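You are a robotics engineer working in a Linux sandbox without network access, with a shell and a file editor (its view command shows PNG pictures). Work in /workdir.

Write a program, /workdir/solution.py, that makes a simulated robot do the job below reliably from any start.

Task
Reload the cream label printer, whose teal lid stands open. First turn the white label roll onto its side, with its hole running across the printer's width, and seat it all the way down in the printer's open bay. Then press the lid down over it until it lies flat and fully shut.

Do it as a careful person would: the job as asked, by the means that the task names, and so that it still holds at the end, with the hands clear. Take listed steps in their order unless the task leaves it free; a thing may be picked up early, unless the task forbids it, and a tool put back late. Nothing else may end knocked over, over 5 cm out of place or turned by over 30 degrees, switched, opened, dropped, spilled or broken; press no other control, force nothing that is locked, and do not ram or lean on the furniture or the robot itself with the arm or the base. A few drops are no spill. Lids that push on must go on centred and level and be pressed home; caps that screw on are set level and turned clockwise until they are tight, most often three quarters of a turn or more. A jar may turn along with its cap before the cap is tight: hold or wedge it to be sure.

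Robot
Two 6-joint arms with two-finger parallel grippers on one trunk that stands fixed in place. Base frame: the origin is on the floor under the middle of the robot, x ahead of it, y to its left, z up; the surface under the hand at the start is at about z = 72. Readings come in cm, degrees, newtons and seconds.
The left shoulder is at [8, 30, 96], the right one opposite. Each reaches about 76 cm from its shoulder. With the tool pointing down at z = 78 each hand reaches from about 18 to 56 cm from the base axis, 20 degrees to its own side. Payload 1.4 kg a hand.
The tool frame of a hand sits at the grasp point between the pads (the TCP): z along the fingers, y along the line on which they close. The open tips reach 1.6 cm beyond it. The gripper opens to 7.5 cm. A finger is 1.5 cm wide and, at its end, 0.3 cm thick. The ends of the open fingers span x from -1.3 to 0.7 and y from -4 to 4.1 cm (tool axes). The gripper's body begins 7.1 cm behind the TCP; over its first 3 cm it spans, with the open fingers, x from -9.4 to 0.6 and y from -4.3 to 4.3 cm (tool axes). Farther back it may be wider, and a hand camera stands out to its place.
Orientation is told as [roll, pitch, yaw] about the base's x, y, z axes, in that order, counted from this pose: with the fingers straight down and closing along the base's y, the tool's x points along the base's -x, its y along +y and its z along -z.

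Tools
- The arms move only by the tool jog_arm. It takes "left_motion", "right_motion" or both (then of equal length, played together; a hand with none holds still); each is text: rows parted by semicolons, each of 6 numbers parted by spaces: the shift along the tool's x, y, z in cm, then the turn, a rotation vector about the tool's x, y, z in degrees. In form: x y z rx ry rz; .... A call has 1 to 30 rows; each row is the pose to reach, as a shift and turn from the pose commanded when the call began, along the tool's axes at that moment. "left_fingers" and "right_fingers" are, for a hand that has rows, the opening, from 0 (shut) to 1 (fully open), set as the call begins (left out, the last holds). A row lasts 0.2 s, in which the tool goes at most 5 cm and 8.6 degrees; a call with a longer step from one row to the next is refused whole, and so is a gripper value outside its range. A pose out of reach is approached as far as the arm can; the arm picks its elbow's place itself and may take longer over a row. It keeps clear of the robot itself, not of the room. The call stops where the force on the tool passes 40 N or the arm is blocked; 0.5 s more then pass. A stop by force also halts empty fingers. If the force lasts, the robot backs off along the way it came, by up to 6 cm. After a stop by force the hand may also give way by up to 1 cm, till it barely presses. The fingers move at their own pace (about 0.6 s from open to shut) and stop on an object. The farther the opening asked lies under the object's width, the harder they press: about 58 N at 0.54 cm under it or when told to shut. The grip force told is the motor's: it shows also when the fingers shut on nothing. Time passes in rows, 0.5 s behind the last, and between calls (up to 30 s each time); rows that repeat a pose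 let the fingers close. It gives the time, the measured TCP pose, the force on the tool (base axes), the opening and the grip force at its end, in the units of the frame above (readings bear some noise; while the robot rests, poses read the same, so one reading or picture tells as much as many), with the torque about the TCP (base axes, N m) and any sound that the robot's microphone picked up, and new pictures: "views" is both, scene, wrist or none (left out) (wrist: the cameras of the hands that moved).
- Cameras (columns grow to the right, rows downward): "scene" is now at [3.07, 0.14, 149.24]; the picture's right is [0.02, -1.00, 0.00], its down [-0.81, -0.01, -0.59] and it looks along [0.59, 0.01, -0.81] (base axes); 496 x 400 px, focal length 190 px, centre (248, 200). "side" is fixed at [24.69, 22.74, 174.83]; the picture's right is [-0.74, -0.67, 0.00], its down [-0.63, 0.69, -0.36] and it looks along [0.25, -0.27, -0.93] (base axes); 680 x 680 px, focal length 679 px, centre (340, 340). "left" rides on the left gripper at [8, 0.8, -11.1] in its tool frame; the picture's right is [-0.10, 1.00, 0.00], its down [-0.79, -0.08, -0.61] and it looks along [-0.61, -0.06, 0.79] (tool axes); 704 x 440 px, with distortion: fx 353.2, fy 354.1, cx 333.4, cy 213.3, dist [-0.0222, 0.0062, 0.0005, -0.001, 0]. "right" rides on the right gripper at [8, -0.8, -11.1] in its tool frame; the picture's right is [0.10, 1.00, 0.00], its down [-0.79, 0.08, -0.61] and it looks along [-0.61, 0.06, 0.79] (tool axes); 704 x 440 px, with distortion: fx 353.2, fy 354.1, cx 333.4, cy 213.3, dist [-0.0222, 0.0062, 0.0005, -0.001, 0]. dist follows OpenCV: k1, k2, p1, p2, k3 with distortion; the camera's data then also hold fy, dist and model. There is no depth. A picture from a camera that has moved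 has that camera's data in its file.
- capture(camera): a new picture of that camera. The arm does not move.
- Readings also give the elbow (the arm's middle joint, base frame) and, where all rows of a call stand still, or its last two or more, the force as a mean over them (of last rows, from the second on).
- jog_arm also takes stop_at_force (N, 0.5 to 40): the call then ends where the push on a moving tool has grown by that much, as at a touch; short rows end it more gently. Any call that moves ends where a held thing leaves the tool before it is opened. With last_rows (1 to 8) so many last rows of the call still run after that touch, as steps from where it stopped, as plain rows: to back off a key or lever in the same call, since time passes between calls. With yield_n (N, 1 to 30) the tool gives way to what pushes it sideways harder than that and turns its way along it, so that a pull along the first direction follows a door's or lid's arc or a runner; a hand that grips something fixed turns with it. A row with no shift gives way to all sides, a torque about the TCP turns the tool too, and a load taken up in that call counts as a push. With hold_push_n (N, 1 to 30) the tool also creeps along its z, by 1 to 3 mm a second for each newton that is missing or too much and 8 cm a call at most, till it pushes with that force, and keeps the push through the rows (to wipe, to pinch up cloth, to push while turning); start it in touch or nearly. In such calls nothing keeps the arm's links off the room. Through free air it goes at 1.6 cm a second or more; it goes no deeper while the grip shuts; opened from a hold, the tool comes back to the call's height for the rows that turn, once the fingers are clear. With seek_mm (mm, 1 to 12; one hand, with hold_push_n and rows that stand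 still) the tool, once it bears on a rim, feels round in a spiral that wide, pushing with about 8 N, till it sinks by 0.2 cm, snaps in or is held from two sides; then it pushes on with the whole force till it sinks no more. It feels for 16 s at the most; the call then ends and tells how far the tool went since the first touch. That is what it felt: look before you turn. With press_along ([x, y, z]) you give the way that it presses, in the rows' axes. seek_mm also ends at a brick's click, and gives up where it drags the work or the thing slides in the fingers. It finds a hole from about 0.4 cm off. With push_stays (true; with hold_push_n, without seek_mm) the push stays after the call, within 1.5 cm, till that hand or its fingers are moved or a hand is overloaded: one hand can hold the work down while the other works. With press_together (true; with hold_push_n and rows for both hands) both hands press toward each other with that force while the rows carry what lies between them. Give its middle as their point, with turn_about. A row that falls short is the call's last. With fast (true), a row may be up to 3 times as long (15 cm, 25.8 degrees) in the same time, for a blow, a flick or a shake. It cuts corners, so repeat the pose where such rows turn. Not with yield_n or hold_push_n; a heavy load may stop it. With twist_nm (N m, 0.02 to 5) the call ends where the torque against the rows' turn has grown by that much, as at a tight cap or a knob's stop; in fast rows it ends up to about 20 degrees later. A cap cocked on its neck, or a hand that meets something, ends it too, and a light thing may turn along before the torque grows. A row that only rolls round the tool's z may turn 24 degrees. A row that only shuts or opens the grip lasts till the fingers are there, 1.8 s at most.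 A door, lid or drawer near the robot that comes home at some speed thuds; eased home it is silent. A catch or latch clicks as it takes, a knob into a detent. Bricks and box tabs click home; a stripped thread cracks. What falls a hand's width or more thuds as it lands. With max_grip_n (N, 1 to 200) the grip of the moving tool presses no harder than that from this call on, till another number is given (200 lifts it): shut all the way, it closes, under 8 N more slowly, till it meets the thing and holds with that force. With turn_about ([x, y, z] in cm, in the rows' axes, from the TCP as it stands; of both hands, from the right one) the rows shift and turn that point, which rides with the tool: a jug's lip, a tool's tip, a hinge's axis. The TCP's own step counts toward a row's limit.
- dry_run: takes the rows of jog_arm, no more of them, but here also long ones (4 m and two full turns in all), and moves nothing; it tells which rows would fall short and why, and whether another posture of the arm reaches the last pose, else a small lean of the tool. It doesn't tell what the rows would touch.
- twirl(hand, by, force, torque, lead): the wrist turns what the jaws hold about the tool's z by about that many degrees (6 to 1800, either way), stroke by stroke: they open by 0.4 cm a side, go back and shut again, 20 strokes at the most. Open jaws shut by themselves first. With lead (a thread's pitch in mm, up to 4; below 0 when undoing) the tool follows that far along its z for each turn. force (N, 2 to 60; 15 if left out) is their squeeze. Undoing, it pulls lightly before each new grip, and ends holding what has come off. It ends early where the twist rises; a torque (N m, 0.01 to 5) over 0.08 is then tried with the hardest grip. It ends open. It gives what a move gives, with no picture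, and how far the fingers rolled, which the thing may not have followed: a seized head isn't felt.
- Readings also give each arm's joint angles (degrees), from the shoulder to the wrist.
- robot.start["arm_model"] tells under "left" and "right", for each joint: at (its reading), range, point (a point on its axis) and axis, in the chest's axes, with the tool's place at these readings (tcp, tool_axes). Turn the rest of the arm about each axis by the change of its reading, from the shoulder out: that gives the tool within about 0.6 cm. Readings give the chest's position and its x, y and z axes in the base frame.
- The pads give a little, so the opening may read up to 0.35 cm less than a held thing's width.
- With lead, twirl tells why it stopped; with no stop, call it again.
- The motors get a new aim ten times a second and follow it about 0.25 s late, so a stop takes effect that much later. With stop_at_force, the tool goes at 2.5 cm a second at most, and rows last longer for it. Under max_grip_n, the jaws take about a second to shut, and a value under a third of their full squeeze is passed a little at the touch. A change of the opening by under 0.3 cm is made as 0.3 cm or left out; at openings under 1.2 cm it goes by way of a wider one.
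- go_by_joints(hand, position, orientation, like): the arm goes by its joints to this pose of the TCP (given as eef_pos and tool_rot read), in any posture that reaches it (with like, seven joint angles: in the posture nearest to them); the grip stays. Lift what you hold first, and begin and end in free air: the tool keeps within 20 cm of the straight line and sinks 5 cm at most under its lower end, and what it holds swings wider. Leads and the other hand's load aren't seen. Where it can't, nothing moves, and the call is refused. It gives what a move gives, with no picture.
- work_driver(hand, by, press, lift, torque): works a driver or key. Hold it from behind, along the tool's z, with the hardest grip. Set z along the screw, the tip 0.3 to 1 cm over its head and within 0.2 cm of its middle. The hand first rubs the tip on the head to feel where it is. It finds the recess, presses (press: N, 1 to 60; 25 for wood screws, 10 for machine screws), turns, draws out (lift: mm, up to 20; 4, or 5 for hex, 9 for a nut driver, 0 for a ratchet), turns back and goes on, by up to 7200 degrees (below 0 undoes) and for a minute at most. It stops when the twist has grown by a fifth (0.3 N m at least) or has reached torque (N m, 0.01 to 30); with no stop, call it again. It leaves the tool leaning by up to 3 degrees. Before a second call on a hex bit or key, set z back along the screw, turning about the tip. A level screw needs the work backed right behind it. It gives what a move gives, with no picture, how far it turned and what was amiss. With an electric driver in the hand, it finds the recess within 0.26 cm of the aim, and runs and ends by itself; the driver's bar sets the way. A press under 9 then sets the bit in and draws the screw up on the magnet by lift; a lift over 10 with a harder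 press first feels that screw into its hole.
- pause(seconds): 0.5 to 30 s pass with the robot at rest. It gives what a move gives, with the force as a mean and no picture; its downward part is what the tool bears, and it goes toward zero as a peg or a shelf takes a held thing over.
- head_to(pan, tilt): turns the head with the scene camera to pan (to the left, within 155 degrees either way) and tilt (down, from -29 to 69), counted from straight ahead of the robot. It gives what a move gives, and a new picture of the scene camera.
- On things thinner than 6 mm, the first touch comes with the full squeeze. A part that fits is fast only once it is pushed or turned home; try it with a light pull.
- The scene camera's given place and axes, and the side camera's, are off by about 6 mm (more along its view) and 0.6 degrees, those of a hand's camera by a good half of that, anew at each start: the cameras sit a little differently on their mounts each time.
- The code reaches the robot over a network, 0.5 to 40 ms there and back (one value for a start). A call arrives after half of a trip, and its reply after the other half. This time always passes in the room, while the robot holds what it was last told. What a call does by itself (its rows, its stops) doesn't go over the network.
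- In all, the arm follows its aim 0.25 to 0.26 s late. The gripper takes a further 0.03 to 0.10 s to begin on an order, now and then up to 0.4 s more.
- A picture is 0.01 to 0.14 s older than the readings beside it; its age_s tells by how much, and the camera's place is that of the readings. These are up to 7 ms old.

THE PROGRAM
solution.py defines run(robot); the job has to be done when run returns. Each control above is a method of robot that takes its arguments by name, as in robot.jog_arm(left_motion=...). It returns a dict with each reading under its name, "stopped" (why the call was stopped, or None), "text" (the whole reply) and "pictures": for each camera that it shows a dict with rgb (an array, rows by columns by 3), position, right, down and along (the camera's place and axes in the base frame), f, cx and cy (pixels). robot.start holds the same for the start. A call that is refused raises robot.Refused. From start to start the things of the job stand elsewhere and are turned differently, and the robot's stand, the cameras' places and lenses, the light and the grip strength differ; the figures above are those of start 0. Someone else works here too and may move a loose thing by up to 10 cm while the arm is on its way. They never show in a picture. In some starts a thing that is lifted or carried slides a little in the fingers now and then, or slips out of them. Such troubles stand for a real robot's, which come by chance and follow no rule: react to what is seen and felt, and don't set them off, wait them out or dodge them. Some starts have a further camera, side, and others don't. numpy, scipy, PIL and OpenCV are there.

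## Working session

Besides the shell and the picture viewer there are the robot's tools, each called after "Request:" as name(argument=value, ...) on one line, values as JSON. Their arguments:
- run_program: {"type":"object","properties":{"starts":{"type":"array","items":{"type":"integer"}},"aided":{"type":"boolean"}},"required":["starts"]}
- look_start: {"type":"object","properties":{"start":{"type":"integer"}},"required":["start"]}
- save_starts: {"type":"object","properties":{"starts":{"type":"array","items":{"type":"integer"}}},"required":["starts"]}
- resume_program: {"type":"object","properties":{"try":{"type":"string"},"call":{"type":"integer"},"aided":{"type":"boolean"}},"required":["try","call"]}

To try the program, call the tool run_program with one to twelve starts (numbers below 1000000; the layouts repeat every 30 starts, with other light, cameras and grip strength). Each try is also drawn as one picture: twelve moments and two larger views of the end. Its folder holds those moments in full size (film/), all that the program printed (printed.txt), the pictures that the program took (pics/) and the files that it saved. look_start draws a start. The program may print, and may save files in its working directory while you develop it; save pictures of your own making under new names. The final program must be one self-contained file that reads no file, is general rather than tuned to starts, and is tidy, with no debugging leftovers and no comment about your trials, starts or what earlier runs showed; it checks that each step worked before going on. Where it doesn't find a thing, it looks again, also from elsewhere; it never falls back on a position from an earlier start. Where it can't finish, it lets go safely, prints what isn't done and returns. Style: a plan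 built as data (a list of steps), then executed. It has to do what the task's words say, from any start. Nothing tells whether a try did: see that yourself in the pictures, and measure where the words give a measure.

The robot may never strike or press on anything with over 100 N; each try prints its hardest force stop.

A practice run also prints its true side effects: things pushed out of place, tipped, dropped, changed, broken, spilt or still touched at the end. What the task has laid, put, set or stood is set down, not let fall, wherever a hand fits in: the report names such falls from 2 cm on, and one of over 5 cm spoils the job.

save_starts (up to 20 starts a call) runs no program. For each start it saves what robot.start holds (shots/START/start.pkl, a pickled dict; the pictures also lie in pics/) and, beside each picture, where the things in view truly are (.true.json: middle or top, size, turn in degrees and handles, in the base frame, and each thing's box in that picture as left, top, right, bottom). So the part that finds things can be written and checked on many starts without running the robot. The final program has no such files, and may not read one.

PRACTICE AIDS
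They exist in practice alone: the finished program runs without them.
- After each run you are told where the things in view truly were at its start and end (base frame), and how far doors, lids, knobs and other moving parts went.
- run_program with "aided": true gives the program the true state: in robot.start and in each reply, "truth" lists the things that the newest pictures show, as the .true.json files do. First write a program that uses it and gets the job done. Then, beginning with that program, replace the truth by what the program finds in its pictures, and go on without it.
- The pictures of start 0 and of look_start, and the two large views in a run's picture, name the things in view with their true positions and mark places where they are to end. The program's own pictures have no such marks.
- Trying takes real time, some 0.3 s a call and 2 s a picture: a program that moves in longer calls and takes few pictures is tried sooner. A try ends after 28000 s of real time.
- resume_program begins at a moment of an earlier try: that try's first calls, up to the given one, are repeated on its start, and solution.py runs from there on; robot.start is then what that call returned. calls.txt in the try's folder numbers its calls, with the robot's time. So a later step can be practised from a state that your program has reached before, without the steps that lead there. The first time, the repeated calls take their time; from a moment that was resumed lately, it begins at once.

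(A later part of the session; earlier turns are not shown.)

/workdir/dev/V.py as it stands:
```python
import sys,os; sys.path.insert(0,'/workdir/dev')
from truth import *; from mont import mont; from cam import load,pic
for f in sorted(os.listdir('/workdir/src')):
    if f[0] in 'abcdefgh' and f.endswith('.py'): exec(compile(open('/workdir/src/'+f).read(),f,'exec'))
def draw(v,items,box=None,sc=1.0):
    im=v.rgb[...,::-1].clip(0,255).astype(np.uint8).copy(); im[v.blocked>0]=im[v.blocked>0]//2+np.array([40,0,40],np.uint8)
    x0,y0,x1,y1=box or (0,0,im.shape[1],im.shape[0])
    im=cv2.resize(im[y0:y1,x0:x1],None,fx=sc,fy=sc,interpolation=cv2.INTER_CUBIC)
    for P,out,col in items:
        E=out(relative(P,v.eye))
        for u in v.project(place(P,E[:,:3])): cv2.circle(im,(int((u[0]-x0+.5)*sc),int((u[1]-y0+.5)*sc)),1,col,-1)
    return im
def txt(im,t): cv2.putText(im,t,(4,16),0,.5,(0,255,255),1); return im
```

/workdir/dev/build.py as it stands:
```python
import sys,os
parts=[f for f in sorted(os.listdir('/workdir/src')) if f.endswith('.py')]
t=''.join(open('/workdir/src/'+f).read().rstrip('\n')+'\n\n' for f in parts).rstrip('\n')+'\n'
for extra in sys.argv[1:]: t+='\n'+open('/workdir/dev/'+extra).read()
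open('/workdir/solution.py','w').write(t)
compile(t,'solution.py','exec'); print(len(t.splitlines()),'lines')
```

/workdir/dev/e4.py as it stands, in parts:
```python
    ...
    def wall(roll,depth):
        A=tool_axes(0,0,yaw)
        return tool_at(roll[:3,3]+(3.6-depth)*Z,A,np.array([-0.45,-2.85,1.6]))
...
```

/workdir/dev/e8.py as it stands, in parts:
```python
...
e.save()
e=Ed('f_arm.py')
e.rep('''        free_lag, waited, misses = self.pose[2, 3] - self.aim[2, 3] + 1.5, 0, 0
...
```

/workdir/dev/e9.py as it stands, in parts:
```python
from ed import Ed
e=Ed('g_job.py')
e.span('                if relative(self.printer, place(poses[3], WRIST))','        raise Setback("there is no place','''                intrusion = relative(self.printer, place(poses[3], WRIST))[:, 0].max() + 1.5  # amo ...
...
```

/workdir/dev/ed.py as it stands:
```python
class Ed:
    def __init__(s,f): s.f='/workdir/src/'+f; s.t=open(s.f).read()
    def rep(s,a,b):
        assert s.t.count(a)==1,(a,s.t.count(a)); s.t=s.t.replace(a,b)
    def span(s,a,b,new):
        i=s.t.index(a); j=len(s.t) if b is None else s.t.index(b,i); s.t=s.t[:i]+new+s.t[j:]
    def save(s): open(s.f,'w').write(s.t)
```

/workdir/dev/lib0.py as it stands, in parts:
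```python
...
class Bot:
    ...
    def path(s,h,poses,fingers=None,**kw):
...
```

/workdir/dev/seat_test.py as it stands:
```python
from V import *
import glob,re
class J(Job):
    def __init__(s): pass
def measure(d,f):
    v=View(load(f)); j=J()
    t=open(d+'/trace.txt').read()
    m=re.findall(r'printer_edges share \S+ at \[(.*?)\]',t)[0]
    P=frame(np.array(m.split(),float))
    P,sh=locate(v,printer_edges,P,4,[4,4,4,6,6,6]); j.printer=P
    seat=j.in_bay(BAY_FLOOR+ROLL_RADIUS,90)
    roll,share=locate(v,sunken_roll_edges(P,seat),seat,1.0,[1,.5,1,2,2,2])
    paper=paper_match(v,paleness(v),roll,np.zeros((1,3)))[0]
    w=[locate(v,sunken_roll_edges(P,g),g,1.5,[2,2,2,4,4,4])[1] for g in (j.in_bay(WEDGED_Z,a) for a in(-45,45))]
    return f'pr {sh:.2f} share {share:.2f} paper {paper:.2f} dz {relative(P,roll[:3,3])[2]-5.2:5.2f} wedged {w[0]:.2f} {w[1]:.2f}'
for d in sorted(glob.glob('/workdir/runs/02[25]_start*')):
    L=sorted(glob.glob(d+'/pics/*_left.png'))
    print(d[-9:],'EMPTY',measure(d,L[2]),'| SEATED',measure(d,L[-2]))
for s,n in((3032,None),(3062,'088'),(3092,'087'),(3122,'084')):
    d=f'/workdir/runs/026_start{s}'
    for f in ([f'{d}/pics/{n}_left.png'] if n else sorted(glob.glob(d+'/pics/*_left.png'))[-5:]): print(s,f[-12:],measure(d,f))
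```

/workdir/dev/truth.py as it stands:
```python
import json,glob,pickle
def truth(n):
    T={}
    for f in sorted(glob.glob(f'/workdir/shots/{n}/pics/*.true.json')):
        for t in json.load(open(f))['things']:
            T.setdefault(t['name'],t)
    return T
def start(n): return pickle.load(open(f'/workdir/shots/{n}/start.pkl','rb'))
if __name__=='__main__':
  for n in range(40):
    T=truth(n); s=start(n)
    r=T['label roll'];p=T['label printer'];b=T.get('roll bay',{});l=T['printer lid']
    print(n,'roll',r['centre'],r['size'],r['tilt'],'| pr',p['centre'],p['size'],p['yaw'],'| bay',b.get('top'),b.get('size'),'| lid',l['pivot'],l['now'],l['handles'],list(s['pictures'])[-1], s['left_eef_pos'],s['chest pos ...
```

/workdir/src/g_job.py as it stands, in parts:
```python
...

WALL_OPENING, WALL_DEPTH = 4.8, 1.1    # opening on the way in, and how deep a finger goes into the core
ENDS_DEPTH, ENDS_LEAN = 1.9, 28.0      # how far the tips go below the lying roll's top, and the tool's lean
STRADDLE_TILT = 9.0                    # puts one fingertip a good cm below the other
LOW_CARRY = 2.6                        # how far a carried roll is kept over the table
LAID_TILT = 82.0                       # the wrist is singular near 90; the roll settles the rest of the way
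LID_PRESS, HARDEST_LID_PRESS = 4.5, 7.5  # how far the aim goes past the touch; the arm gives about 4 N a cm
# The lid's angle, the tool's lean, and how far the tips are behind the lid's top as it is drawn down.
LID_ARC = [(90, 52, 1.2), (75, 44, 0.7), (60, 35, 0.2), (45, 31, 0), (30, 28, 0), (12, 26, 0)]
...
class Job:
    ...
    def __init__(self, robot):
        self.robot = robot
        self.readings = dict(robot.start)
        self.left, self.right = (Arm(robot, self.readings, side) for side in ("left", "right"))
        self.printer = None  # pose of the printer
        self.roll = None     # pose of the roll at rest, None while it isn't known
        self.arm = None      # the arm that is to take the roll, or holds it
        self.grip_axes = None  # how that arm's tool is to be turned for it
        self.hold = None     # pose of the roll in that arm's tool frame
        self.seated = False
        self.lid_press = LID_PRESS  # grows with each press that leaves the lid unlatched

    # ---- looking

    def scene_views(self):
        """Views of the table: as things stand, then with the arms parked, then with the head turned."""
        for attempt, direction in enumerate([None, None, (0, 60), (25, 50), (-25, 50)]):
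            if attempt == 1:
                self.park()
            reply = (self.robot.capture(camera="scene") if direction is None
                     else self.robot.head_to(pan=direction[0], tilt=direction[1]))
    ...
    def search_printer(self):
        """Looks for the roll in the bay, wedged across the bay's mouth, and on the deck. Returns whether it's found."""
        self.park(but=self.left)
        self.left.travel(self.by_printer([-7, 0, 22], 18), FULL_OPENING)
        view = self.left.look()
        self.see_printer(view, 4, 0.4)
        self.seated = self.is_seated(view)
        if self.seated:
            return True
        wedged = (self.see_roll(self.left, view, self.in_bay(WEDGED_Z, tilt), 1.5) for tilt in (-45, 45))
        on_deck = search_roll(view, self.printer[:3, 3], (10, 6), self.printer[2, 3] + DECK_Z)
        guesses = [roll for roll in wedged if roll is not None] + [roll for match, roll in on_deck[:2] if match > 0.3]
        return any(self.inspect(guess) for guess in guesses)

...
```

Request:
run_program(starts=[3157,3191,3224,3260,3295,3303], aided=true)

```text
start 3157: the program ran to its end; ended at 165 s after 157 calls; force stops 0; side effects: none; picture: runs/029_start3157/film.png
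truly, at the start (base frame, cm): label roll middle [32.5, -19.3, 75.6], turned 63.0 degrees; roll bay top [46.5, 12.0, 73.2], turned -90.0 degrees; printer lid middle [57.5, 12.0, 87.9], turned to 100.0 degrees (shut 0.0, open 100.0); scrubbing brush middle [50.7, 28.0, 76.2], turned 0.0 degrees; label printer cord middle [54.2, 25.6, 76.9]; sponge middle [49.0, 38.0, 73.6]; pulp punnet middle [55.0, -27.0, 75.2], turned -92.0 degrees; label printer middle [41.0, 12.0, 76.2], turned -90.0 degrees; sweet potato middle [55.0, -41.1, 74.2], turned 6.0 degrees; print button middle [34.8, 7.8, 81.4], slid to -0.0 (shut 0.0, open 0.3); sweet potato middle [55.0, -47.6, 74.3], turned 2.0 degrees; lot card middle [30.0, -50.0, 72.0], turned -90.0 degrees; spray bottle middle [65.0, 39.0, 85.5], turned -90.0 degrees; spray bottle trigger middle [65.0, 42.7, 94.5], turned to -0.0 degrees (shut 0.0, open 20.0); label printer plug middle [65.0, 26.0, 74.1], turned -90.0 degrees; red cull tub middle [54.5, -8.0, 78.0], turned -90.0 degrees
truly, at the end (base frame, cm): label roll middle [46.8, 11.9, 77.2], turned 0.0 degrees; roll bay top [46.5, 12.0, 73.2], turned -90.0 degrees; printer lid middle [46.5, 12.0, 82.6], turned to -0.0 degrees (shut 0.0, open 100.0); sponge middle [49.0, 38.0, 73.6]; scrubbing brush middle [50.7, 28.0, 76.2], turned 0.0 degrees; lot card middle [30.0, -50.0, 72.0], turned -90.0 degrees; label printer cord middle [54.2, 25.6, 76.9]; sweet potato middle [55.0, -41.1, 74.2], turned 6.0 degrees; pulp punnet middle [55.0, -27.0, 75.2], turned -92.0 degrees; sweet potato middle [55.0, -47.6, 74.3], turned 2.0 degrees; label printer middle [41.0, 12.0, 76.2], turned -90.0 degrees; print button middle [34.8, 7.8, 81.4], slid to -0.0 (shut 0.0, open 0.3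); spray bottle trigger middle [65.0, 42.7, 94.5], turned to -0.0 degrees (shut 0.0, open 20.0); sweet potato middle [55.0, -53.9, 74.3], turned -2.0 degrees; spray bottle middle [65.0, 39.0, 85.5], turned -90.0 degrees; label printer plug middle [65.0, 26.0, 74.1], turned -90.0 degrees
truly, parts that move: printer lid turns from 0 (shut) to 100 (open) degrees: 100 at the start, -0 to 100 on the way, -0 at the end; print button slides from 0 (shut) to 3 (open) mm: -0 at the start, -0 to -0 on the way, -0 at the end; spray bottle trigger turns from 0 (shut) to 20 (open) degrees: -0 at the start, -0 to -0 on the way, -0 at the end; start button slides from 0 (shut) to 3 (open) mm: -0 at the start, -0 to -0 on the way, -0 at the end; count reset button slides from 0 (shut) to 3 (open) mm: -0 at the start, -0 to -0 on the way, -0 at the end; jog button slides from 0 (shut) to 3 (open) mm: -0 at the start, -0 to -0 on the way, -0 at the end; inspection light switch turns from 0 (shut) to 90 (open) degrees: 0 at the start, 0 to 0 on the way, 0 at the end; stop button slides from 0 (shut) to 3 (open) mm: -0 at the start, -0 to -0 on the way, -0 at the end
Could not lay the roll on its side: injected drop.
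The roll is seated and the lid is shut.

start 3191: the program ran to its end; ended at 198 s after 171 calls; force stops 0; side effects: none; picture: runs/029_start3191/film.png
truly, at the start (base frame, cm): label roll middle [29.9, -12.9, 75.6], turned 122.0 degrees; roll bay top [46.5, 12.0, 73.2], turned -90.0 degrees; printer lid middle [57.5, 12.0, 87.9], turned to 100.0 degrees (shut 0.0, open 100.0); scrubbing brush middle [50.7, 28.0, 76.2], turned 0.0 degrees; label printer cord middle [54.2, 25.6, 76.9]; sponge middle [49.0, 38.0, 73.6]; pulp punnet middle [55.0, -27.0, 75.2], turned -92.0 degrees; label printer middle [41.0, 12.0, 76.2], turned -90.0 degrees; sweet potato middle [55.0, -41.1, 74.2], turned 6.0 degrees; print button middle [34.8, 7.8, 81.4], slid to -0.0 (shut 0.0, open 0.3); sweet potato middle [55.0, -47.6, 74.3], turned 2.0 degrees; spray bottle middle [65.0, 39.0, 85.5], turned -90.0 degrees; lot card middle [30.0, -50.0, 72.0], turned -90.0 degrees; red cull tub middle [54.5, -8.0, 78.0], turned -90.0 degrees; label printer plug middle [65.0, 26.0, 74.1], turned -90.0 degrees; sweet potato middle [55.0, -53.9, 74.3], turned -2.0 degrees
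truly, at the end (base frame, cm): label roll middle [46.7, 11.9, 77.2], turned 0.0 degrees; roll bay top [46.5, 12.0, 73.2], turned -90.0 degrees; printer lid middle [46.5, 12.0, 82.6], turned to -0.0 degrees (shut 0.0, open 100.0); sponge middle [49.0, 38.0, 73.6]; lot card middle [30.0, -50.0, 72.0], turned -90.0 degrees; scrubbing brush middle [50.7, 28.0, 76.2], turned 0.0 degrees; label printer cord middle [54.2, 25.6, 76.9]; sweet potato middle [55.0, -41.1, 74.2], turned 6.0 degrees; sweet potato middle [55.0, -47.6, 74.3], turned 2.0 degrees; pulp punnet middle [55.0, -27.0, 75.2], turned -92.0 degrees; label printer middle [41.0, 12.0, 76.2], turned -90.0 degrees; print button middle [34.8, 7.8, 81.4], slid to -0.0 (shut 0.0, open 0.3); spray bottle trigger middle [65.0, 42.7, 94.5], turned to -0.0 degrees (shut 0.0, open 20.0); sweet potato middle [55.0, -53.9, 74.3], turned -2.0 degrees; spray bottle middle [65.0, 39.0, 85.5], turned -90.0 degrees; label printer plug middle [65.0, 26.0, 74.1], turned -90.0 degrees
truly, parts that move: printer lid turns from 0 (shut) to 100 (open) degrees: 100 at the start, -0 to 100 on the way, -0 at the end; print button slides from 0 (shut) to 3 (open) mm: -0 at the start, -0 to -0 on the way, -0 at the end; jog button slides from 0 (shut) to 3 (open) mm: -0 at the start, -0 to -0 on the way, -0 at the end; label drawer slides from 0 (shut) to 380 (open) mm: 0 at the start, 0 to 0 on the way, 0 at the end; count reset button slides from 0 (shut) to 3 (open) mm: -0 at the start, -0 to -0 on the way, -0 at the end; inspection light switch turns from 0 (shut) to 90 (open) degrees: 0 at the start, 0 to 0 on the way, 0 at the end; spray bottle trigger turns from 0 (shut) to 20 (open) degrees: -0 at the start, -0 to -0 on the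 way, -0 at the end
Could not lay the roll on its side: injected drop.
The roll is seated and the lid is shut.

start 3224: the program ran to its end; ended at 150 s after 142 calls; force stops 0; side effects: none; picture: runs/029_start3224/film.png
truly, at the start (base frame, cm): label roll middle [30.1, -21.6, 75.6], turned -145.0 degrees; roll bay top [51.5, 12.0, 73.2], turned -90.0 degrees; printer lid middle [62.5, 12.0, 87.9], turned to 100.0 degrees (shut 0.0, open 100.0); scrubbing brush middle [55.7, 28.0, 76.2], turned 0.0 degrees; sponge middle [54.0, 38.0, 73.6]; label printer cord middle [59.2, 25.6, 76.9]; label printer middle [46.0, 12.0, 76.2], turned -90.0 degrees; print button middle [39.8, 7.8, 81.4], slid to -0.0 (shut 0.0, open 0.3); pulp punnet middle [60.0, -27.0, 75.2], turned -92.0 degrees; lot card middle [35.0, -50.0, 72.0], turned -90.0 degrees; sweet potato middle [60.0, -41.1, 74.2], turned 6.0 degrees; stamp drawer middle [36.8, -32.0, 59.3], slid to 0.0 (shut 0.0, open 38.0); sweet potato middle [60.0, -47.6, 74.3], turned 2.0 degrees; red cull tub middle [59.5, -8.0, 78.0], turned -90.0 degrees; spray bottle middle [70.0, 39.0, 85.5], turned -90.0 degrees; label drawer middle [36.8, 14.5, 59.3], slid to 0.0 (shut 0.0, open 38.0)
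truly, at the end (base frame, cm): label roll middle [51.4, 12.1, 77.2], turned 180.0 degrees; roll bay top [51.5, 12.0, 73.2], turned -90.0 degrees; printer lid middle [51.5, 12.0, 82.6], turned to -0.0 degrees (shut 0.0, open 100.0); lot card middle [35.0, -50.0, 72.0], turned -90.0 degrees; sponge middle [54.0, 38.0, 73.6]; scrubbing brush middle [55.7, 28.0, 76.2], turned 0.0 degrees; print button middle [39.8, 7.8, 81.4], slid to -0.0 (shut 0.0, open 0.3); label printer cord middle [59.2, 25.6, 76.9]; label printer middle [46.0, 12.0, 76.2], turned -90.0 degrees; sweet potato middle [60.0, -41.1, 74.2], turned 6.0 degrees; pulp punnet middle [60.0, -27.0, 75.2], turned -92.0 degrees; sweet potato middle [60.0, -47.6, 74.3], turned 2.0 degrees; stamp drawer middle [36.8, -32.0, 59.3], slid to 0.0 (shut 0.0, open 38.0); sweet potato middle [60.0, -53.9, 74.3], turned -2.0 degrees; spray bottle trigger middle [70.0, 42.7, 94.5], turned to -0.0 degrees (shut 0.0, open 20.0); spray bottle middle [70.0, 39.0, 85.5], turned -90.0 degrees
truly, parts that move: printer lid turns from 0 (shut) to 100 (open) degrees: 100 at the start, -0 to 100 on the way, -0 at the end; print button slides from 0 (shut) to 3 (open) mm: -0 at the start, -0 to -0 on the way, -0 at the end; stamp drawer slides from 0 (shut) to 380 (open) mm: 0 at the start, 0 to 0 on the way, 0 at the end; label drawer slides from 0 (shut) to 380 (open) mm: 0 at the start, 0 to 0 on the way, 0 at the end; spray bottle trigger turns from 0 (shut) to 20 (open) degrees: -0 at the start, -0 to -0 on the way, -0 at the end
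Could not take the roll by its wall: the roll has moved.
The roll is seated and the lid is shut.

start 3260: the program ran to its end; ended at 161 s after 148 calls; force stops 0; side effects: none; picture: runs/029_start3260/film.png
truly, at the start (base frame, cm): label roll middle [35.7, -3.3, 75.6], turned -21.0 degrees; roll bay top [51.5, 12.0, 73.2], turned -90.0 degrees; printer lid middle [62.5, 12.0, 87.9], turned to 100.0 degrees (shut 0.0, open 100.0); scrubbing brush middle [55.7, 28.0, 76.2], turned 0.0 degrees; sponge middle [54.0, 38.0, 73.6]; label printer middle [46.0, 12.0, 76.2], turned -90.0 degrees; label printer cord middle [59.2, 25.6, 76.9]; print button middle [39.8, 7.8, 81.4], slid to -0.0 (shut 0.0, open 0.3); pulp punnet middle [60.0, -27.0, 75.2], turned -92.0 degrees; lot card middle [35.0, -50.0, 72.0], turned -90.0 degrees; sweet potato middle [60.0, -41.1, 74.2], turned 6.0 degrees; stamp drawer middle [36.8, -32.0, 59.3], slid to 0.0 (shut 0.0, open 38.0); sweet potato middle [60.0, -47.6, 74.3], turned 2.0 degrees; red cull tub middle [59.5, -8.0, 78.0], turned -90.0 degrees; spray bottle middle [70.0, 39.0, 85.5], turned -90.0 degrees; label drawer middle [36.8, 14.5, 59.3], slid to 0.0 (shut 0.0, open 38.0)
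truly, at the end (base frame, cm): label roll middle [51.8, 11.9, 77.2], turned 0.0 degrees; roll bay top [51.5, 12.0, 73.2], turned -90.0 degrees; printer lid middle [51.5, 12.0, 82.6], turned to -0.0 degrees (shut 0.0, open 100.0); lot card middle [35.0, -50.0, 72.0], turned -90.0 degrees; sponge middle [54.0, 38.0, 73.6]; scrubbing brush middle [55.7, 28.0, 76.2], turned 0.0 degrees; print button middle [39.8, 7.8, 81.4], slid to -0.0 (shut 0.0, open 0.3); label printer cord middle [59.2, 25.6, 76.9]; sweet potato middle [60.0, -41.1, 74.2], turned 6.0 degrees; label printer middle [46.0, 12.0, 76.2], turned -90.0 degrees; sweet potato middle [60.0, -47.6, 74.3], turned 2.0 degrees; pulp punnet middle [60.0, -27.0, 75.2], turned -92.0 degrees; stamp drawer middle [36.8, -32.0, 59.3], slid to 0.0 (shut 0.0, open 38.0); sweet potato middle [60.0, -53.9, 74.3], turned -2.0 degrees; spray bottle trigger middle [70.0, 42.7, 94.5], turned to -0.0 degrees (shut 0.0, open 20.0); spray bottle middle [70.0, 39.0, 85.5], turned -90.0 degrees
truly, parts that move: printer lid turns from 0 (shut) to 100 (open) degrees: 100 at the start, -0 to 100 on the way, -0 at the end; print button slides from 0 (shut) to 3 (open) mm: -0 at the start, -0 to -0 on the way, -0 at the end; stamp drawer slides from 0 (shut) to 380 (open) mm: 0 at the start, 0 to 0 on the way, 0 at the end; label drawer slides from 0 (shut) to 380 (open) mm: 0 at the start, 0 to 0 on the way, 0 at the end; spray bottle trigger turns from 0 (shut) to 20 (open) degrees: -0 at the start, -0 to -0 on the way, -0 at the end
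Could not take the roll by its ends: the roll has moved.
The roll is seated and the lid is shut.

start 3295: the program ran to its end; ended at 150 s after 137 calls; force stops 0; side effects: none; picture: runs/029_start3295/film.png
truly, at the start (base frame, cm): label roll middle [26.5, -11.1, 75.6], turned 96.0 degrees; roll bay top [51.5, 12.0, 73.2], turned -90.0 degrees; printer lid middle [62.5, 12.0, 87.9], turned to 100.0 degrees (shut 0.0, open 100.0); scrubbing brush middle [55.7, 28.0, 76.2], turned 0.0 degrees; sponge middle [54.0, 38.0, 73.6]; label printer cord middle [59.2, 25.6, 76.9]; label printer middle [46.0, 12.0, 76.2], turned -90.0 degrees; print button middle [39.8, 7.8, 81.4], slid to -0.0 (shut 0.0, open 0.3); pulp punnet middle [60.0, -27.0, 75.2], turned -92.0 degrees; lot card middle [35.0, -50.0, 72.0], turned -90.0 degrees; sweet potato middle [60.0, -41.1, 74.2], turned 6.0 degrees; sweet potato middle [60.0, -47.6, 74.3], turned 2.0 degrees; stamp drawer middle [36.8, -32.0, 59.3], slid to 0.0 (shut 0.0, open 38.0); spray bottle middle [70.0, 39.0, 85.5], turned -90.0 degrees; red cull tub middle [59.5, -8.0, 78.0], turned -90.0 degrees; spray bottle trigger middle [70.0, 42.7, 94.5], turned to -0.0 degrees (shut 0.0, open 20.0)
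truly, at the end (base frame, cm): label roll middle [51.6, 12.0, 77.2], turned 0.0 degrees; roll bay top [51.5, 12.0, 73.2], turned -90.0 degrees; printer lid middle [51.5, 12.0, 82.6], turned to -0.0 degrees (shut 0.0, open 100.0); lot card middle [35.0, -50.0, 72.0], turned -90.0 degrees; sponge middle [54.0, 38.0, 73.6]; scrubbing brush middle [55.7, 28.0, 76.2], turned 0.0 degrees; print button middle [39.8, 7.8, 81.4], slid to -0.0 (shut 0.0, open 0.3); label printer cord middle [59.2, 25.6, 76.9]; label printer middle [46.0, 12.0, 76.2], turned -90.0 degrees; sweet potato middle [60.0, -41.1, 74.2], turned 6.0 degrees; sweet potato middle [60.0, -47.6, 74.3], turned 2.0 degrees; pulp punnet middle [60.0, -27.0, 75.2], turned -92.0 degrees; stamp drawer middle [36.8, -32.0, 59.3], slid to 0.0 (shut 0.0, open 38.0); sweet potato middle [60.0, -53.9, 74.3], turned -2.0 degrees; spray bottle trigger middle [70.0, 42.7, 94.5], turned to -0.0 degrees (shut 0.0, open 20.0); spray bottle middle [70.0, 39.0, 85.5], turned -90.0 degrees
truly, parts that move: printer lid turns from 0 (shut) to 100 (open) degrees: 100 at the start, -0 to 100 on the way, -0 at the end; print button slides from 0 (shut) to 3 (open) mm: -0 at the start, -0 to -0 on the way, -0 at the end; stamp drawer slides from 0 (shut) to 380 (open) mm: 0 at the start, 0 to 0 on the way, 0 at the end; spray bottle trigger turns from 0 (shut) to 20 (open) degrees: -0 at the start, -0 to -0 on the way, -0 at the end; label drawer slides from 0 (shut) to 380 (open) mm: 0 at the start, 0 to 0 on the way, 0 at the end
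Could not find the bay: the printer isn't where it was.
The roll is seated and the lid is shut.

start 3303: the program ran to its end; ended at 199 s after 189 calls; force stops 0; side effects: none; picture: runs/029_start3303/film.png
truly, at the start (base frame, cm): label roll middle [42.9, -13.8, 75.6], turned 156.0 degrees; roll bay top [56.5, 7.0, 73.2], turned -90.0 degrees; printer lid middle [67.5, 7.0, 87.9], turned to 100.0 degrees (shut 0.0, open 100.0); sponge middle [59.0, 33.0, 73.6]; scrubbing brush middle [60.7, 23.0, 76.2], turned 0.0 degrees; print button middle [44.8, 2.8, 81.4], slid to -0.0 (shut 0.0, open 0.3); pulp punnet middle [65.0, -32.0, 75.2], turned -92.0 degrees; label printer middle [51.0, 7.0, 76.2], turned -90.0 degrees; label printer cord middle [64.2, 20.6, 76.9]; lot card middle [40.0, -55.0, 72.0], turned -90.0 degrees; stamp drawer middle [41.8, -37.0, 59.3], slid to 0.0 (shut 0.0, open 38.0); red cull tub middle [64.5, -13.0, 78.0], turned -90.0 degrees; sweet potato middle [65.0, -46.1, 74.2], turned 6.0 degrees; sweet potato middle [65.0, -52.6, 74.3], turned 2.0 degrees; label drawer middle [41.8, 9.5, 59.3], slid to 0.0 (shut 0.0, open 38.0); spray bottle middle [75.0, 34.0, 85.5], turned -90.0 degrees
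truly, at the end (base frame, cm): label roll middle [56.7, 6.9, 77.2], turned 180.0 degrees; roll bay top [56.5, 7.0, 73.2], turned -90.0 degrees; printer lid middle [56.5, 7.0, 82.6], turned to -0.0 degrees (shut 0.0, open 100.0); lot card middle [40.0, -55.0, 72.0], turned -90.0 degrees; sponge middle [59.0, 33.0, 73.6]; scrubbing brush middle [60.7, 23.0, 76.2], turned 0.0 degrees; stamp drawer middle [41.8, -37.0, 59.3], slid to 0.0 (shut 0.0, open 38.0); pulp punnet middle [65.0, -32.0, 75.2], turned -92.0 degrees; sweet potato middle [65.0, -46.1, 74.2], turned 6.0 degrees; print button middle [44.8, 2.8, 81.4], slid to -0.0 (shut 0.0, open 0.3); label printer cord middle [64.2, 20.6, 76.9]; label printer middle [51.0, 7.0, 76.2], turned -90.0 degrees; sweet potato middle [65.0, -52.6, 74.3], turned 2.0 degrees; spray bottle trigger middle [75.0, 37.7, 94.5], turned to -0.0 degrees (shut 0.0, open 20.0); red cull tub middle [64.5, -13.0, 78.0], turned -90.0 degrees; sweet potato middle [65.0, -58.9, 74.3], turned -2.0 degrees
truly, parts that move: printer lid turns from 0 (shut) to 100 (open) degrees: 100 at the start, -0 to 100 on the way, -0 at the end; print button slides from 0 (shut) to 3 (open) mm: -0 at the start, -0 to -0 on the way, -0 at the end; stamp drawer slides from 0 (shut) to 380 (open) mm: 0 at the start, 0 to 0 on the way, 0 at the end; label drawer slides from 0 (shut) to 380 (open) mm: 0 at the start, 0 to 0 on the way, 0 at the end; start button slides from 0 (shut) to 3 (open) mm: -0 at the start, -0 to -0 on the way, -0 at the end; spray bottle trigger turns from 0 (shut) to 20 (open) degrees: -0 at the start, -0 to -0 on the way, -0 at the end
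Could not check that the roll lies on its side: the roll doesn't lie within the left hand's reach.
The roll is seated and the lid is shut.
```

```bash
cd /workdir && grep -h '!!' runs/025_*/trace.txt runs/022_*/trace.txt runs/029_*/trace.txt | sed 's/!! [0-9]* //' | cut -c1-90 | sort | uniq -c | sort -rn | head; grep -E '^==|INJECT|SETBACK|grip for' runs/029_start3303/trace.txt | cut -c1-120; sed -n '/swing the lid/,$p' runs/025_start2026/trace.txt | cut -c1-160; tail -22 runs/025_start2026/jog.txt | cut -c1-150
```

```text
     26    jog_arm None click 
      1    !! SHORT 84 row 7 (row 7: joint 4 at its end (1 is at the shoulder); short by 0.8 cm an
      1    !! SHORT 41 row 5 (row 5: joint 4 at its end (1 is at the shoulder); short by 0.7 cm an
      1    !! SHORT 28 row 1 (row 1: joint 4 at its end (1 is at the shoulder); short by 0.3 cm an
      1    !! SHORT 27 row 15 (row 15: joint 4 at its end (1 is at the shoulder); short by 0.4 cm 
      1    !! SHORT 137 row 1 (row 1: the arm would meet the robot's body; short by 0.4 cm and 0.0
== find the printer call 0 t 0.0
== find the roll call 1 t 0.0
   grip for [ 44.  -13.5  75.6] up ('right', array([ 0.,  0., 38.]))
== take the roll by its wall call 8 t 6.7
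== lay the roll on its side call 23 t 18.9
   ** INJECT far place
== find the bay call 42 t 40.0
== find the roll again call 46 t 44.8
   grip for [ 35.94 -22.11  76.  ] -80.86665036866926 ('right', array([  0., -23.,   9.]))
== check that the roll lies on its side call 52 t 50.9
   SETBACK the roll doesn't lie within the left hand's reach call 52
== fetch the roll call 53 t 52.6
   grip for [40.51 -9.1  76.  ] -89.97459410925464 ('left', array([  0., -28.,   0.]))
== find the bay call 92 t 93.7
== find the roll again call 96 t 98.0
   grip for [41.3  -7.66 75.64] -86.71857580585632 ('left', array([ -0., -28.,   3.]))
== check that the roll lies on its side call 99 t 100.8
== take the roll by its ends call 99 t 100.8
== lower the roll into the bay call 128 t 127.7
== check that the roll is seated call 162 t 159.9
== swing the lid down call 164 t 161.4
== press the lid shut call 173 t 178.8
== check that the lid lies flat call 186 t 194.4
== take the hands away call 188 t 196.0
== swing the lid down call 113 t 105.0
   lower left 3.47 calls 3 err [-0.28  0.04 -3.47  0.3   0.78 -0.07] lag [-0.18  0.26 -1.24]
   !! 120 jog_arm None click 
   w 0.0 4.79 twist [-2.59  2.86 -1.08] [ 3.18 -6.49 -0.04]
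== press the lid shut call 121 t 121.4
   lower left 1.42 calls 6 err [-0.02 -0.03 -1.42  0.07  0.21 -0.1 ] lag [-0.1   0.09 -1.54]
   w 0.0 4.79 twist [-2.59  2.86 -1.08] [ 3.18 -6.49 -0.04]
== check that the lid lies flat call 132 t 135.1
   locate #27 deck_edges share 0.93 at [40.81  5.76 72.83] moved [-0.02 -0.12  0.21  0.06 -1.33  0.16] true None None None
   w 7.45 4.79 twist [-2.59  2.86 -1.08] [ 3.18 -6.49 -0.04]
== take the hands away call 134 t 136.6
   w 7.45 4.79 twist [-2.59  2.86 -1.08] [ 3.18 -6.49 -0.04]
111 left 6 [46.05  5.82 87.4 ] lag [ 0.28 -0.16  0.97 -0.18 -0.98  0.06] F [1.0, -0.5, -2.4] w 7.49
112 left 5 [38.19  6.12 91.17] lag [-0.37 -0.09  0.25 -0.15  0.33 -0.  ] F [3.7, -2.4, 0.2] w 7.49
114 left 6 [37.31 10.92 98.05] lag [ 0.02  0.1   0.17 -0.47 -0.67 -0.25] F [1.5, -2.1, 2.1] w 0.0
115 left 12 [59.38 11.25 99.26] lag [ 0.27  0.19 -0.45  0.46  0.63 -0.28] F [-7.1, 1.0, -0.7] w 0.0
116 left 4 [59.66 11.31 97.34] lag [ 0.11  0.1  -0.42 -0.03  0.88  0.22] F [-4.5, 1.4, -1.1] w 0.0
117 left 2 [59.76 11.28 96.69] lag [ 0.18  0.18 -0.37 -0.3   0.53  0.36] F [-5.4, 0.9, -0.6] w 0.0
118 left 2 [59.96 11.26 96.58] lag [ 0.08  0.26 -0.86 -0.17  0.68  0.33] F [-0.9, -0.7, 2.3] w 0.0
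119 left 2 [60.18 11.34 96.36] lag [-0.18  0.26 -1.24  0.11  1.42  0.25] F [-1.8, -0.5, 2.3] w 0.0
121 left 31 [42.02 11.27 88.35] lag [ 0.07 -0.09  0.21 -0.24 -0.32  0.3 ] F [3.1, -0.8, 1.5] w 0.0
122 left 7 [41.28  6.01 90.1 ] lag [-0.07 -0.06 -0.22  0.35  0.54  0.19] F [-0.6, 1.7, -0.1] w 0.0
123 left 3 [41.32  5.93 88.77] lag [-0.19 -0.05 -0.6   0.51  0.42  0.18] F [2.0, -0.9, 1.2] w 0.0
124 left 2 [41.21  5.98 88.42] lag [-0.17 -0.09 -0.56  0.5   0.15  0.13] F [-0.8, 1.2, 1.2] w 0.0
125 left 2 [41.21  5.86 87.85] lag [-0.17  0.01 -0.59  0.43  0.28  0.2 ] F [0.9, 0.7, 2.7] w 0.0
126 left 2 [41.14  5.92 87.17] lag [-0.1   0.01 -0.51  0.38  0.3   0.23] F [0.0, 0.7, 1.9] w 0.0
127 left 2 [41.21  5.84 86.62] lag [-0.12  0.11 -0.56  0.33  0.33  0.27] F [-0.1, 1.5, 1.3] w 0.0
128 left 2 [41.16  5.91 86.  ] lag [-0.07  0.11 -0.54  0.32  0.46  0.3 ] F [0.6, -0.6, 1.7] w 0.0
129 left 2 [41.2   5.91 85.87] lag [-0.08  0.14 -1.01  0.29  0.56  0.24] F [0.7, -1.5, 5.3] w 0.0
130 left 2 [41.23  5.98 85.8 ] lag [-0.1   0.09 -1.54  0.37  0.72  0.15] F [1.2, -0.6, 8.7] w 0.0
131 left 8 [41.11  6.02 85.12] lag [ 0.02  0.05 -5.36  0.73  1.35  0.24] F [-9.2, 6.0, 30.3] w 0.0
132 left 8 [40.97  6.17 88.49] lag [ 0.16 -0.1   0.77 -0.53 -0.47  0.27] F [-1.5, 1.6, -2.2] w 0.0
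133 left 5 [32.    5.72 89.55] lag [-0.25  0.16  0.25  0.28 -0.18  0.06] F [3.3, -2.0, 0.5] w 7.45
135 left 13 [33.79 35.93 93.16] lag [ 0.21  0.07 -0.16 -0.16  0.32 -0.22] F [-2.2, -1.3, -2.0] w 7.45
```

```bash
cd /workdir && python3 - <<'E'
import glob,re,numpy as np,sys
sys.path.insert(0,'dev')
from truth import truth
for d in sorted(glob.glob('runs/0[12]*_start*')):
    try: t=open(d+'/trace.txt').read()
    except: continue
    n=int(re.search(r'start(\d+)',d).group(1))
    m=re.search(r'== take the roll by its wall.*?(?=\n==|\Z)',t,re.S)
    if not m: continue
    L=re.findall(r'roll_edges share (\S+) at \[(.*?)\]',m.group(0))
    if not L: continue
    p=np.array(L[-1][1].split(),float); T=np.array(truth(n%30)['label roll']['centre'])
    first=t[:m.start()]
    g=first.count('grip for'); off=np.linalg.norm((p-T)[:2])
    if off>2.8 or g>1: print(d,'grips',g,'off',round(off,1))
E
```

```text
runs/029_start3224 grips 1 off 10.7
```

```bash
cd /workdir && python3 - <<'E'
import sys; sys.path.insert(0,'dev')
from ed import Ed
e=Ed('g_job.py')
e.span('WALL_OPENING, WALL_DEPTH = 4.8','# The lid\'s angle','''WALL_OPENING, WALL_DEPTH = 4.8, 1.1      # opening on the way in, and how deep a finger goes into the core
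ENDS_DEPTH, ENDS_LEAN = 1.9, 28.0        # how far the tips go below the lying roll's top, and the tool's lean
STRADDLE_TILT = 9.0                      # puts one fingertip a good cm below the other
LOW_CARRY = 2.6                          # how far a carried roll is kept over the table
LAID_TILT = 82.0                         # the wrist is singular near 90; the roll settles the rest of the way
LID_PRESS, HARDEST_LID_PRESS = 4.5, 7.5  # how far the aim goes past the touch; the arm gives about 4 N a cm
''')
e.span('        self.printer = None  # pose','    # ---- looking','''        self.printer = None    # pose of the printer
        self.roll = None       # pose of the roll at rest, None while it isn't known
        self.arm = None        # the arm that is to take the roll, or holds it
        self.grip_axes = None  # how that arm's tool is to be turned for it
        self.hold = None       # pose of the roll in that arm's tool frame
        self.seated = False
        self.lid_press = LID_PRESS  # grows with each press that leaves the lid unlatched

''')
e.rep('''"""Looks for the roll in the bay, wedged across the bay's mouth, and on the deck. Returns whether it's found."""''','''"""Looks for the roll in the bay, wedged in its mouth, and on the deck. Returns whether it's found."""''')
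e.save()
e=Ed('f_arm.py')
if not e.t.startswith('\n'): e.t='\n'+e.t
e.save()
E
python3 dev/build.py; python3 - <<'E'
import re,ast
t=open('/workdir/solution.py').read(); L=t.split('\n')
print('long',[(i+1,len(l)) for i,l in enumerate(L) if len(l)>119])
for i,l in enumerate(L):
    if re.match(r'(def|class) |# -----',l):
        k=0
        while L[i-1-k]=='': k+=1
        if k!=2 and not L[i-1-k].startswith('# ---'): print('spacing',i+1,k,l[:40])
print('3+ blanks',len(re.findall(r'\n{4,}',t)),'trailing',len(re.findall(r' +\n',t)))
tree=ast.parse(t); names=set()
for n in ast.walk(tree):
    if isinstance(n,(ast.FunctionDef,ast.ClassDef)): names.add(n.name)
    if isinstance(n,ast.Name) and isinstance(n.ctx,ast.Store): names.add(n.id)
    if isinstance(n,ast.Attribute) and isinstance(n.ctx,ast.Store): names.add(n.attr)
print('unused',[n for n in names if len(re.findall(r'\b'+n+r'\b',t))<2])
print(re.findall(r'.*(?:truth|open\(|import |trial|debug|start \d).*',t))
E
python3 -m pyflakes solution.py 2>&1 | head -3; sed -n '/^def grip_options/,/^def carried/p;/    def in_bay/,/    def inspect/p' solution.py
```

```text
1274 lines
long []
3+ blanks 0 trailing 0
unused ['run']
['from collections import namedtuple', 'from contextlib import suppress', 'import cv2', 'import numpy as np', 'from scipy.spatial.transform import Rotation']
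python3.13: No module named pyflakes
def grip_options(arm, roll):
    """Tool poses that grip the roll as it rests, with the joints free and the roll in view; the best first."""
    bearing = heading(roll[:3, 3] - arm.shoulder)
    if is_upright(roll):
        yaw = np.clip(arm.inward * bearing + 15, 30, 70)
        tilt = swing(Z, upward(roll))
        grips = (wall_grip(arm, roll, tilt @ tool_axes(0, -lean, arm.inward * (yaw + more)), WALL_DEPTH)
                 for leans in ((0, 10, 20, 28), (-8, -14)) for more in (0, 20, -20, -40, -60, -70) for lean in leans)
        near_side = roll[:3, 3] + [-ROLL_RADIUS / 2, 0, ROLL_LENGTH / 2]
    else:
        yaw = bearing + (heading(roll[:3, 2]) - bearing) % 180 - 90
        grips = (ends_grip(roll, tool_axes(0, -lean, yaw), ENDS_DEPTH)
                 for lean in (ENDS_LEAN, 23, 18, 13, 8, 33, 38, 2, -5, -12))
        near_side = roll[:3, 3] - ROLL_RADIUS * X
    for grip in grips:
        if (arm.sees(near_side, grip) and arm.sees(near_side, viewing(roll, grip))
                and arm.leeway(grip, viewing(roll, grip), shifted(grip, 10 * Z)) > 8):
            yield grip


def carried(place_xy, yaw, tilt, clearance):
    def in_bay(self, height, tilt):
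        """The pose of a roll in the middle of the bay, tipped toward one of its sides."""
        return self.printer @ frame([BAY_MIDDLE, 0, height], turn(tilt * X))

    def is_seated(self, view):
        seat = self.in_bay(BAY_FLOOR + ROLL_RADIUS, 90)
        roll, share = locate(view, sunken_roll_edges(self.printer, seat), seat, 1.0, [1, 0.5, 1, 2, 2, 2])
        paper = paper_match(view, paleness(view), roll, np.zeros((1, 3)))[0]
        return share > 0.8 and paper > 0.8 and abs(roll[2, 3] - seat[2, 3]) < 0.8

    def search_printer(self):
        """Looks for the roll in the bay, wedged in its mouth, and on the deck. Returns whether it's found."""
        self.park(but=self.left)
        self.left.travel(self.by_printer([-7, 0, 22], 18), FULL_OPENING)
        view = self.left.look()
        self.see_printer(view, 4, 0.4)
        self.seated = self.is_seated(view)
        if self.seated:
            return True
        wedged = (self.see_roll(self.left, view, self.in_bay(WEDGED_Z, tilt), 1.5) for tilt in (-45, 45))
        on_deck = search_roll(view, self.printer[:3, 3], (10, 6), self.printer[2, 3] + DECK_Z)
        guesses = [roll for roll in wedged if roll is not None] + [roll for match, roll in on_deck[:2] if match > 0.3]
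        return any(self.inspect(guess) for guess in guesses)

    def meets_lid(self, pose):
        """Whether the gripper's body, with the tool at this pose, would reach into the open lid."""
        body = relative(self.printer @ lid_frame(LID_OPEN), place(pose, WRIST))
        return self.near_printer(pose[:3, 3], 5) and body[:, 2].max() > -1

    def choose_grip(self, roll):
        """The arm and the tool pose to take the roll with, or None if no arm reaches it."""
        right_first = is_upright(roll) and upward(roll)[1] < 0.3
        for arm in (self.right, self.left) if right_first else (self.left, self.right):
            for grip in grip_options(arm, roll):
                self.park(but=arm)
                if not self.meets_lid(grip) and arm.reaches(viewing(roll, grip), grip):
                    return arm, grip
        return None

    def inspect(self, guess):
```

```bash
cd /workdir/dev && python3 - <<'E'
import re
src=open('seat_test.py').read().split("for d in sorted")[0]
exec(src)
R=[]
for d in sorted(glob.glob('/workdir/runs/0[12]*_start*')):
    try: t=open(d+'/trace.txt').read()
    except: continue
    if 'take the hands away' not in t or 'outline share' not in t or d.split('/')[-1][:3] in('022','025'): continue
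    L=sorted(glob.glob(d+'/pics/*_left.png'))
    try: m=measure(d,L[-2])
    except Exception as e: continue
    v=[float(x) for x in re.findall(r'-?\d+\.\d+',m)]
    R.append((v[2],v[1],v[3],v[0],d.split('/')[-1]))
R.sort(); print(len(R))
for r in R[:8]: print(r)
E
```

```text
44
(0.02, 0.51, -1.17, 0.33, '029_start3295')
(0.88, 1.0, 0.21, 0.71, '016_start18')
(0.89, 1.0, 0.2, 0.68, '015_start7')
(0.91, 1.0, 0.23, 0.69, '013_start7')
(0.92, 1.0, 0.24, 0.7, '015_start9')
(0.93, 1.0, 0.27, 0.7, '013_start10')
(0.94, 1.0, 0.24, 0.7, '021_start56')
(0.95, 1.0, 0.22, 0.67, '026_start3002')
```

```bash
cd /workdir && sed -i 's/share > 0.8 and paper > 0.8 and/share > 0.8 and paper > 0.65 and/' src/g_job.py && python3 dev/build.py && grep -c "paper > 0.65" solution.py && md5sum solution.py
```

```text
1274 lines
1
6de71c6d16ba777b084d4880426c1346  solution.py
```

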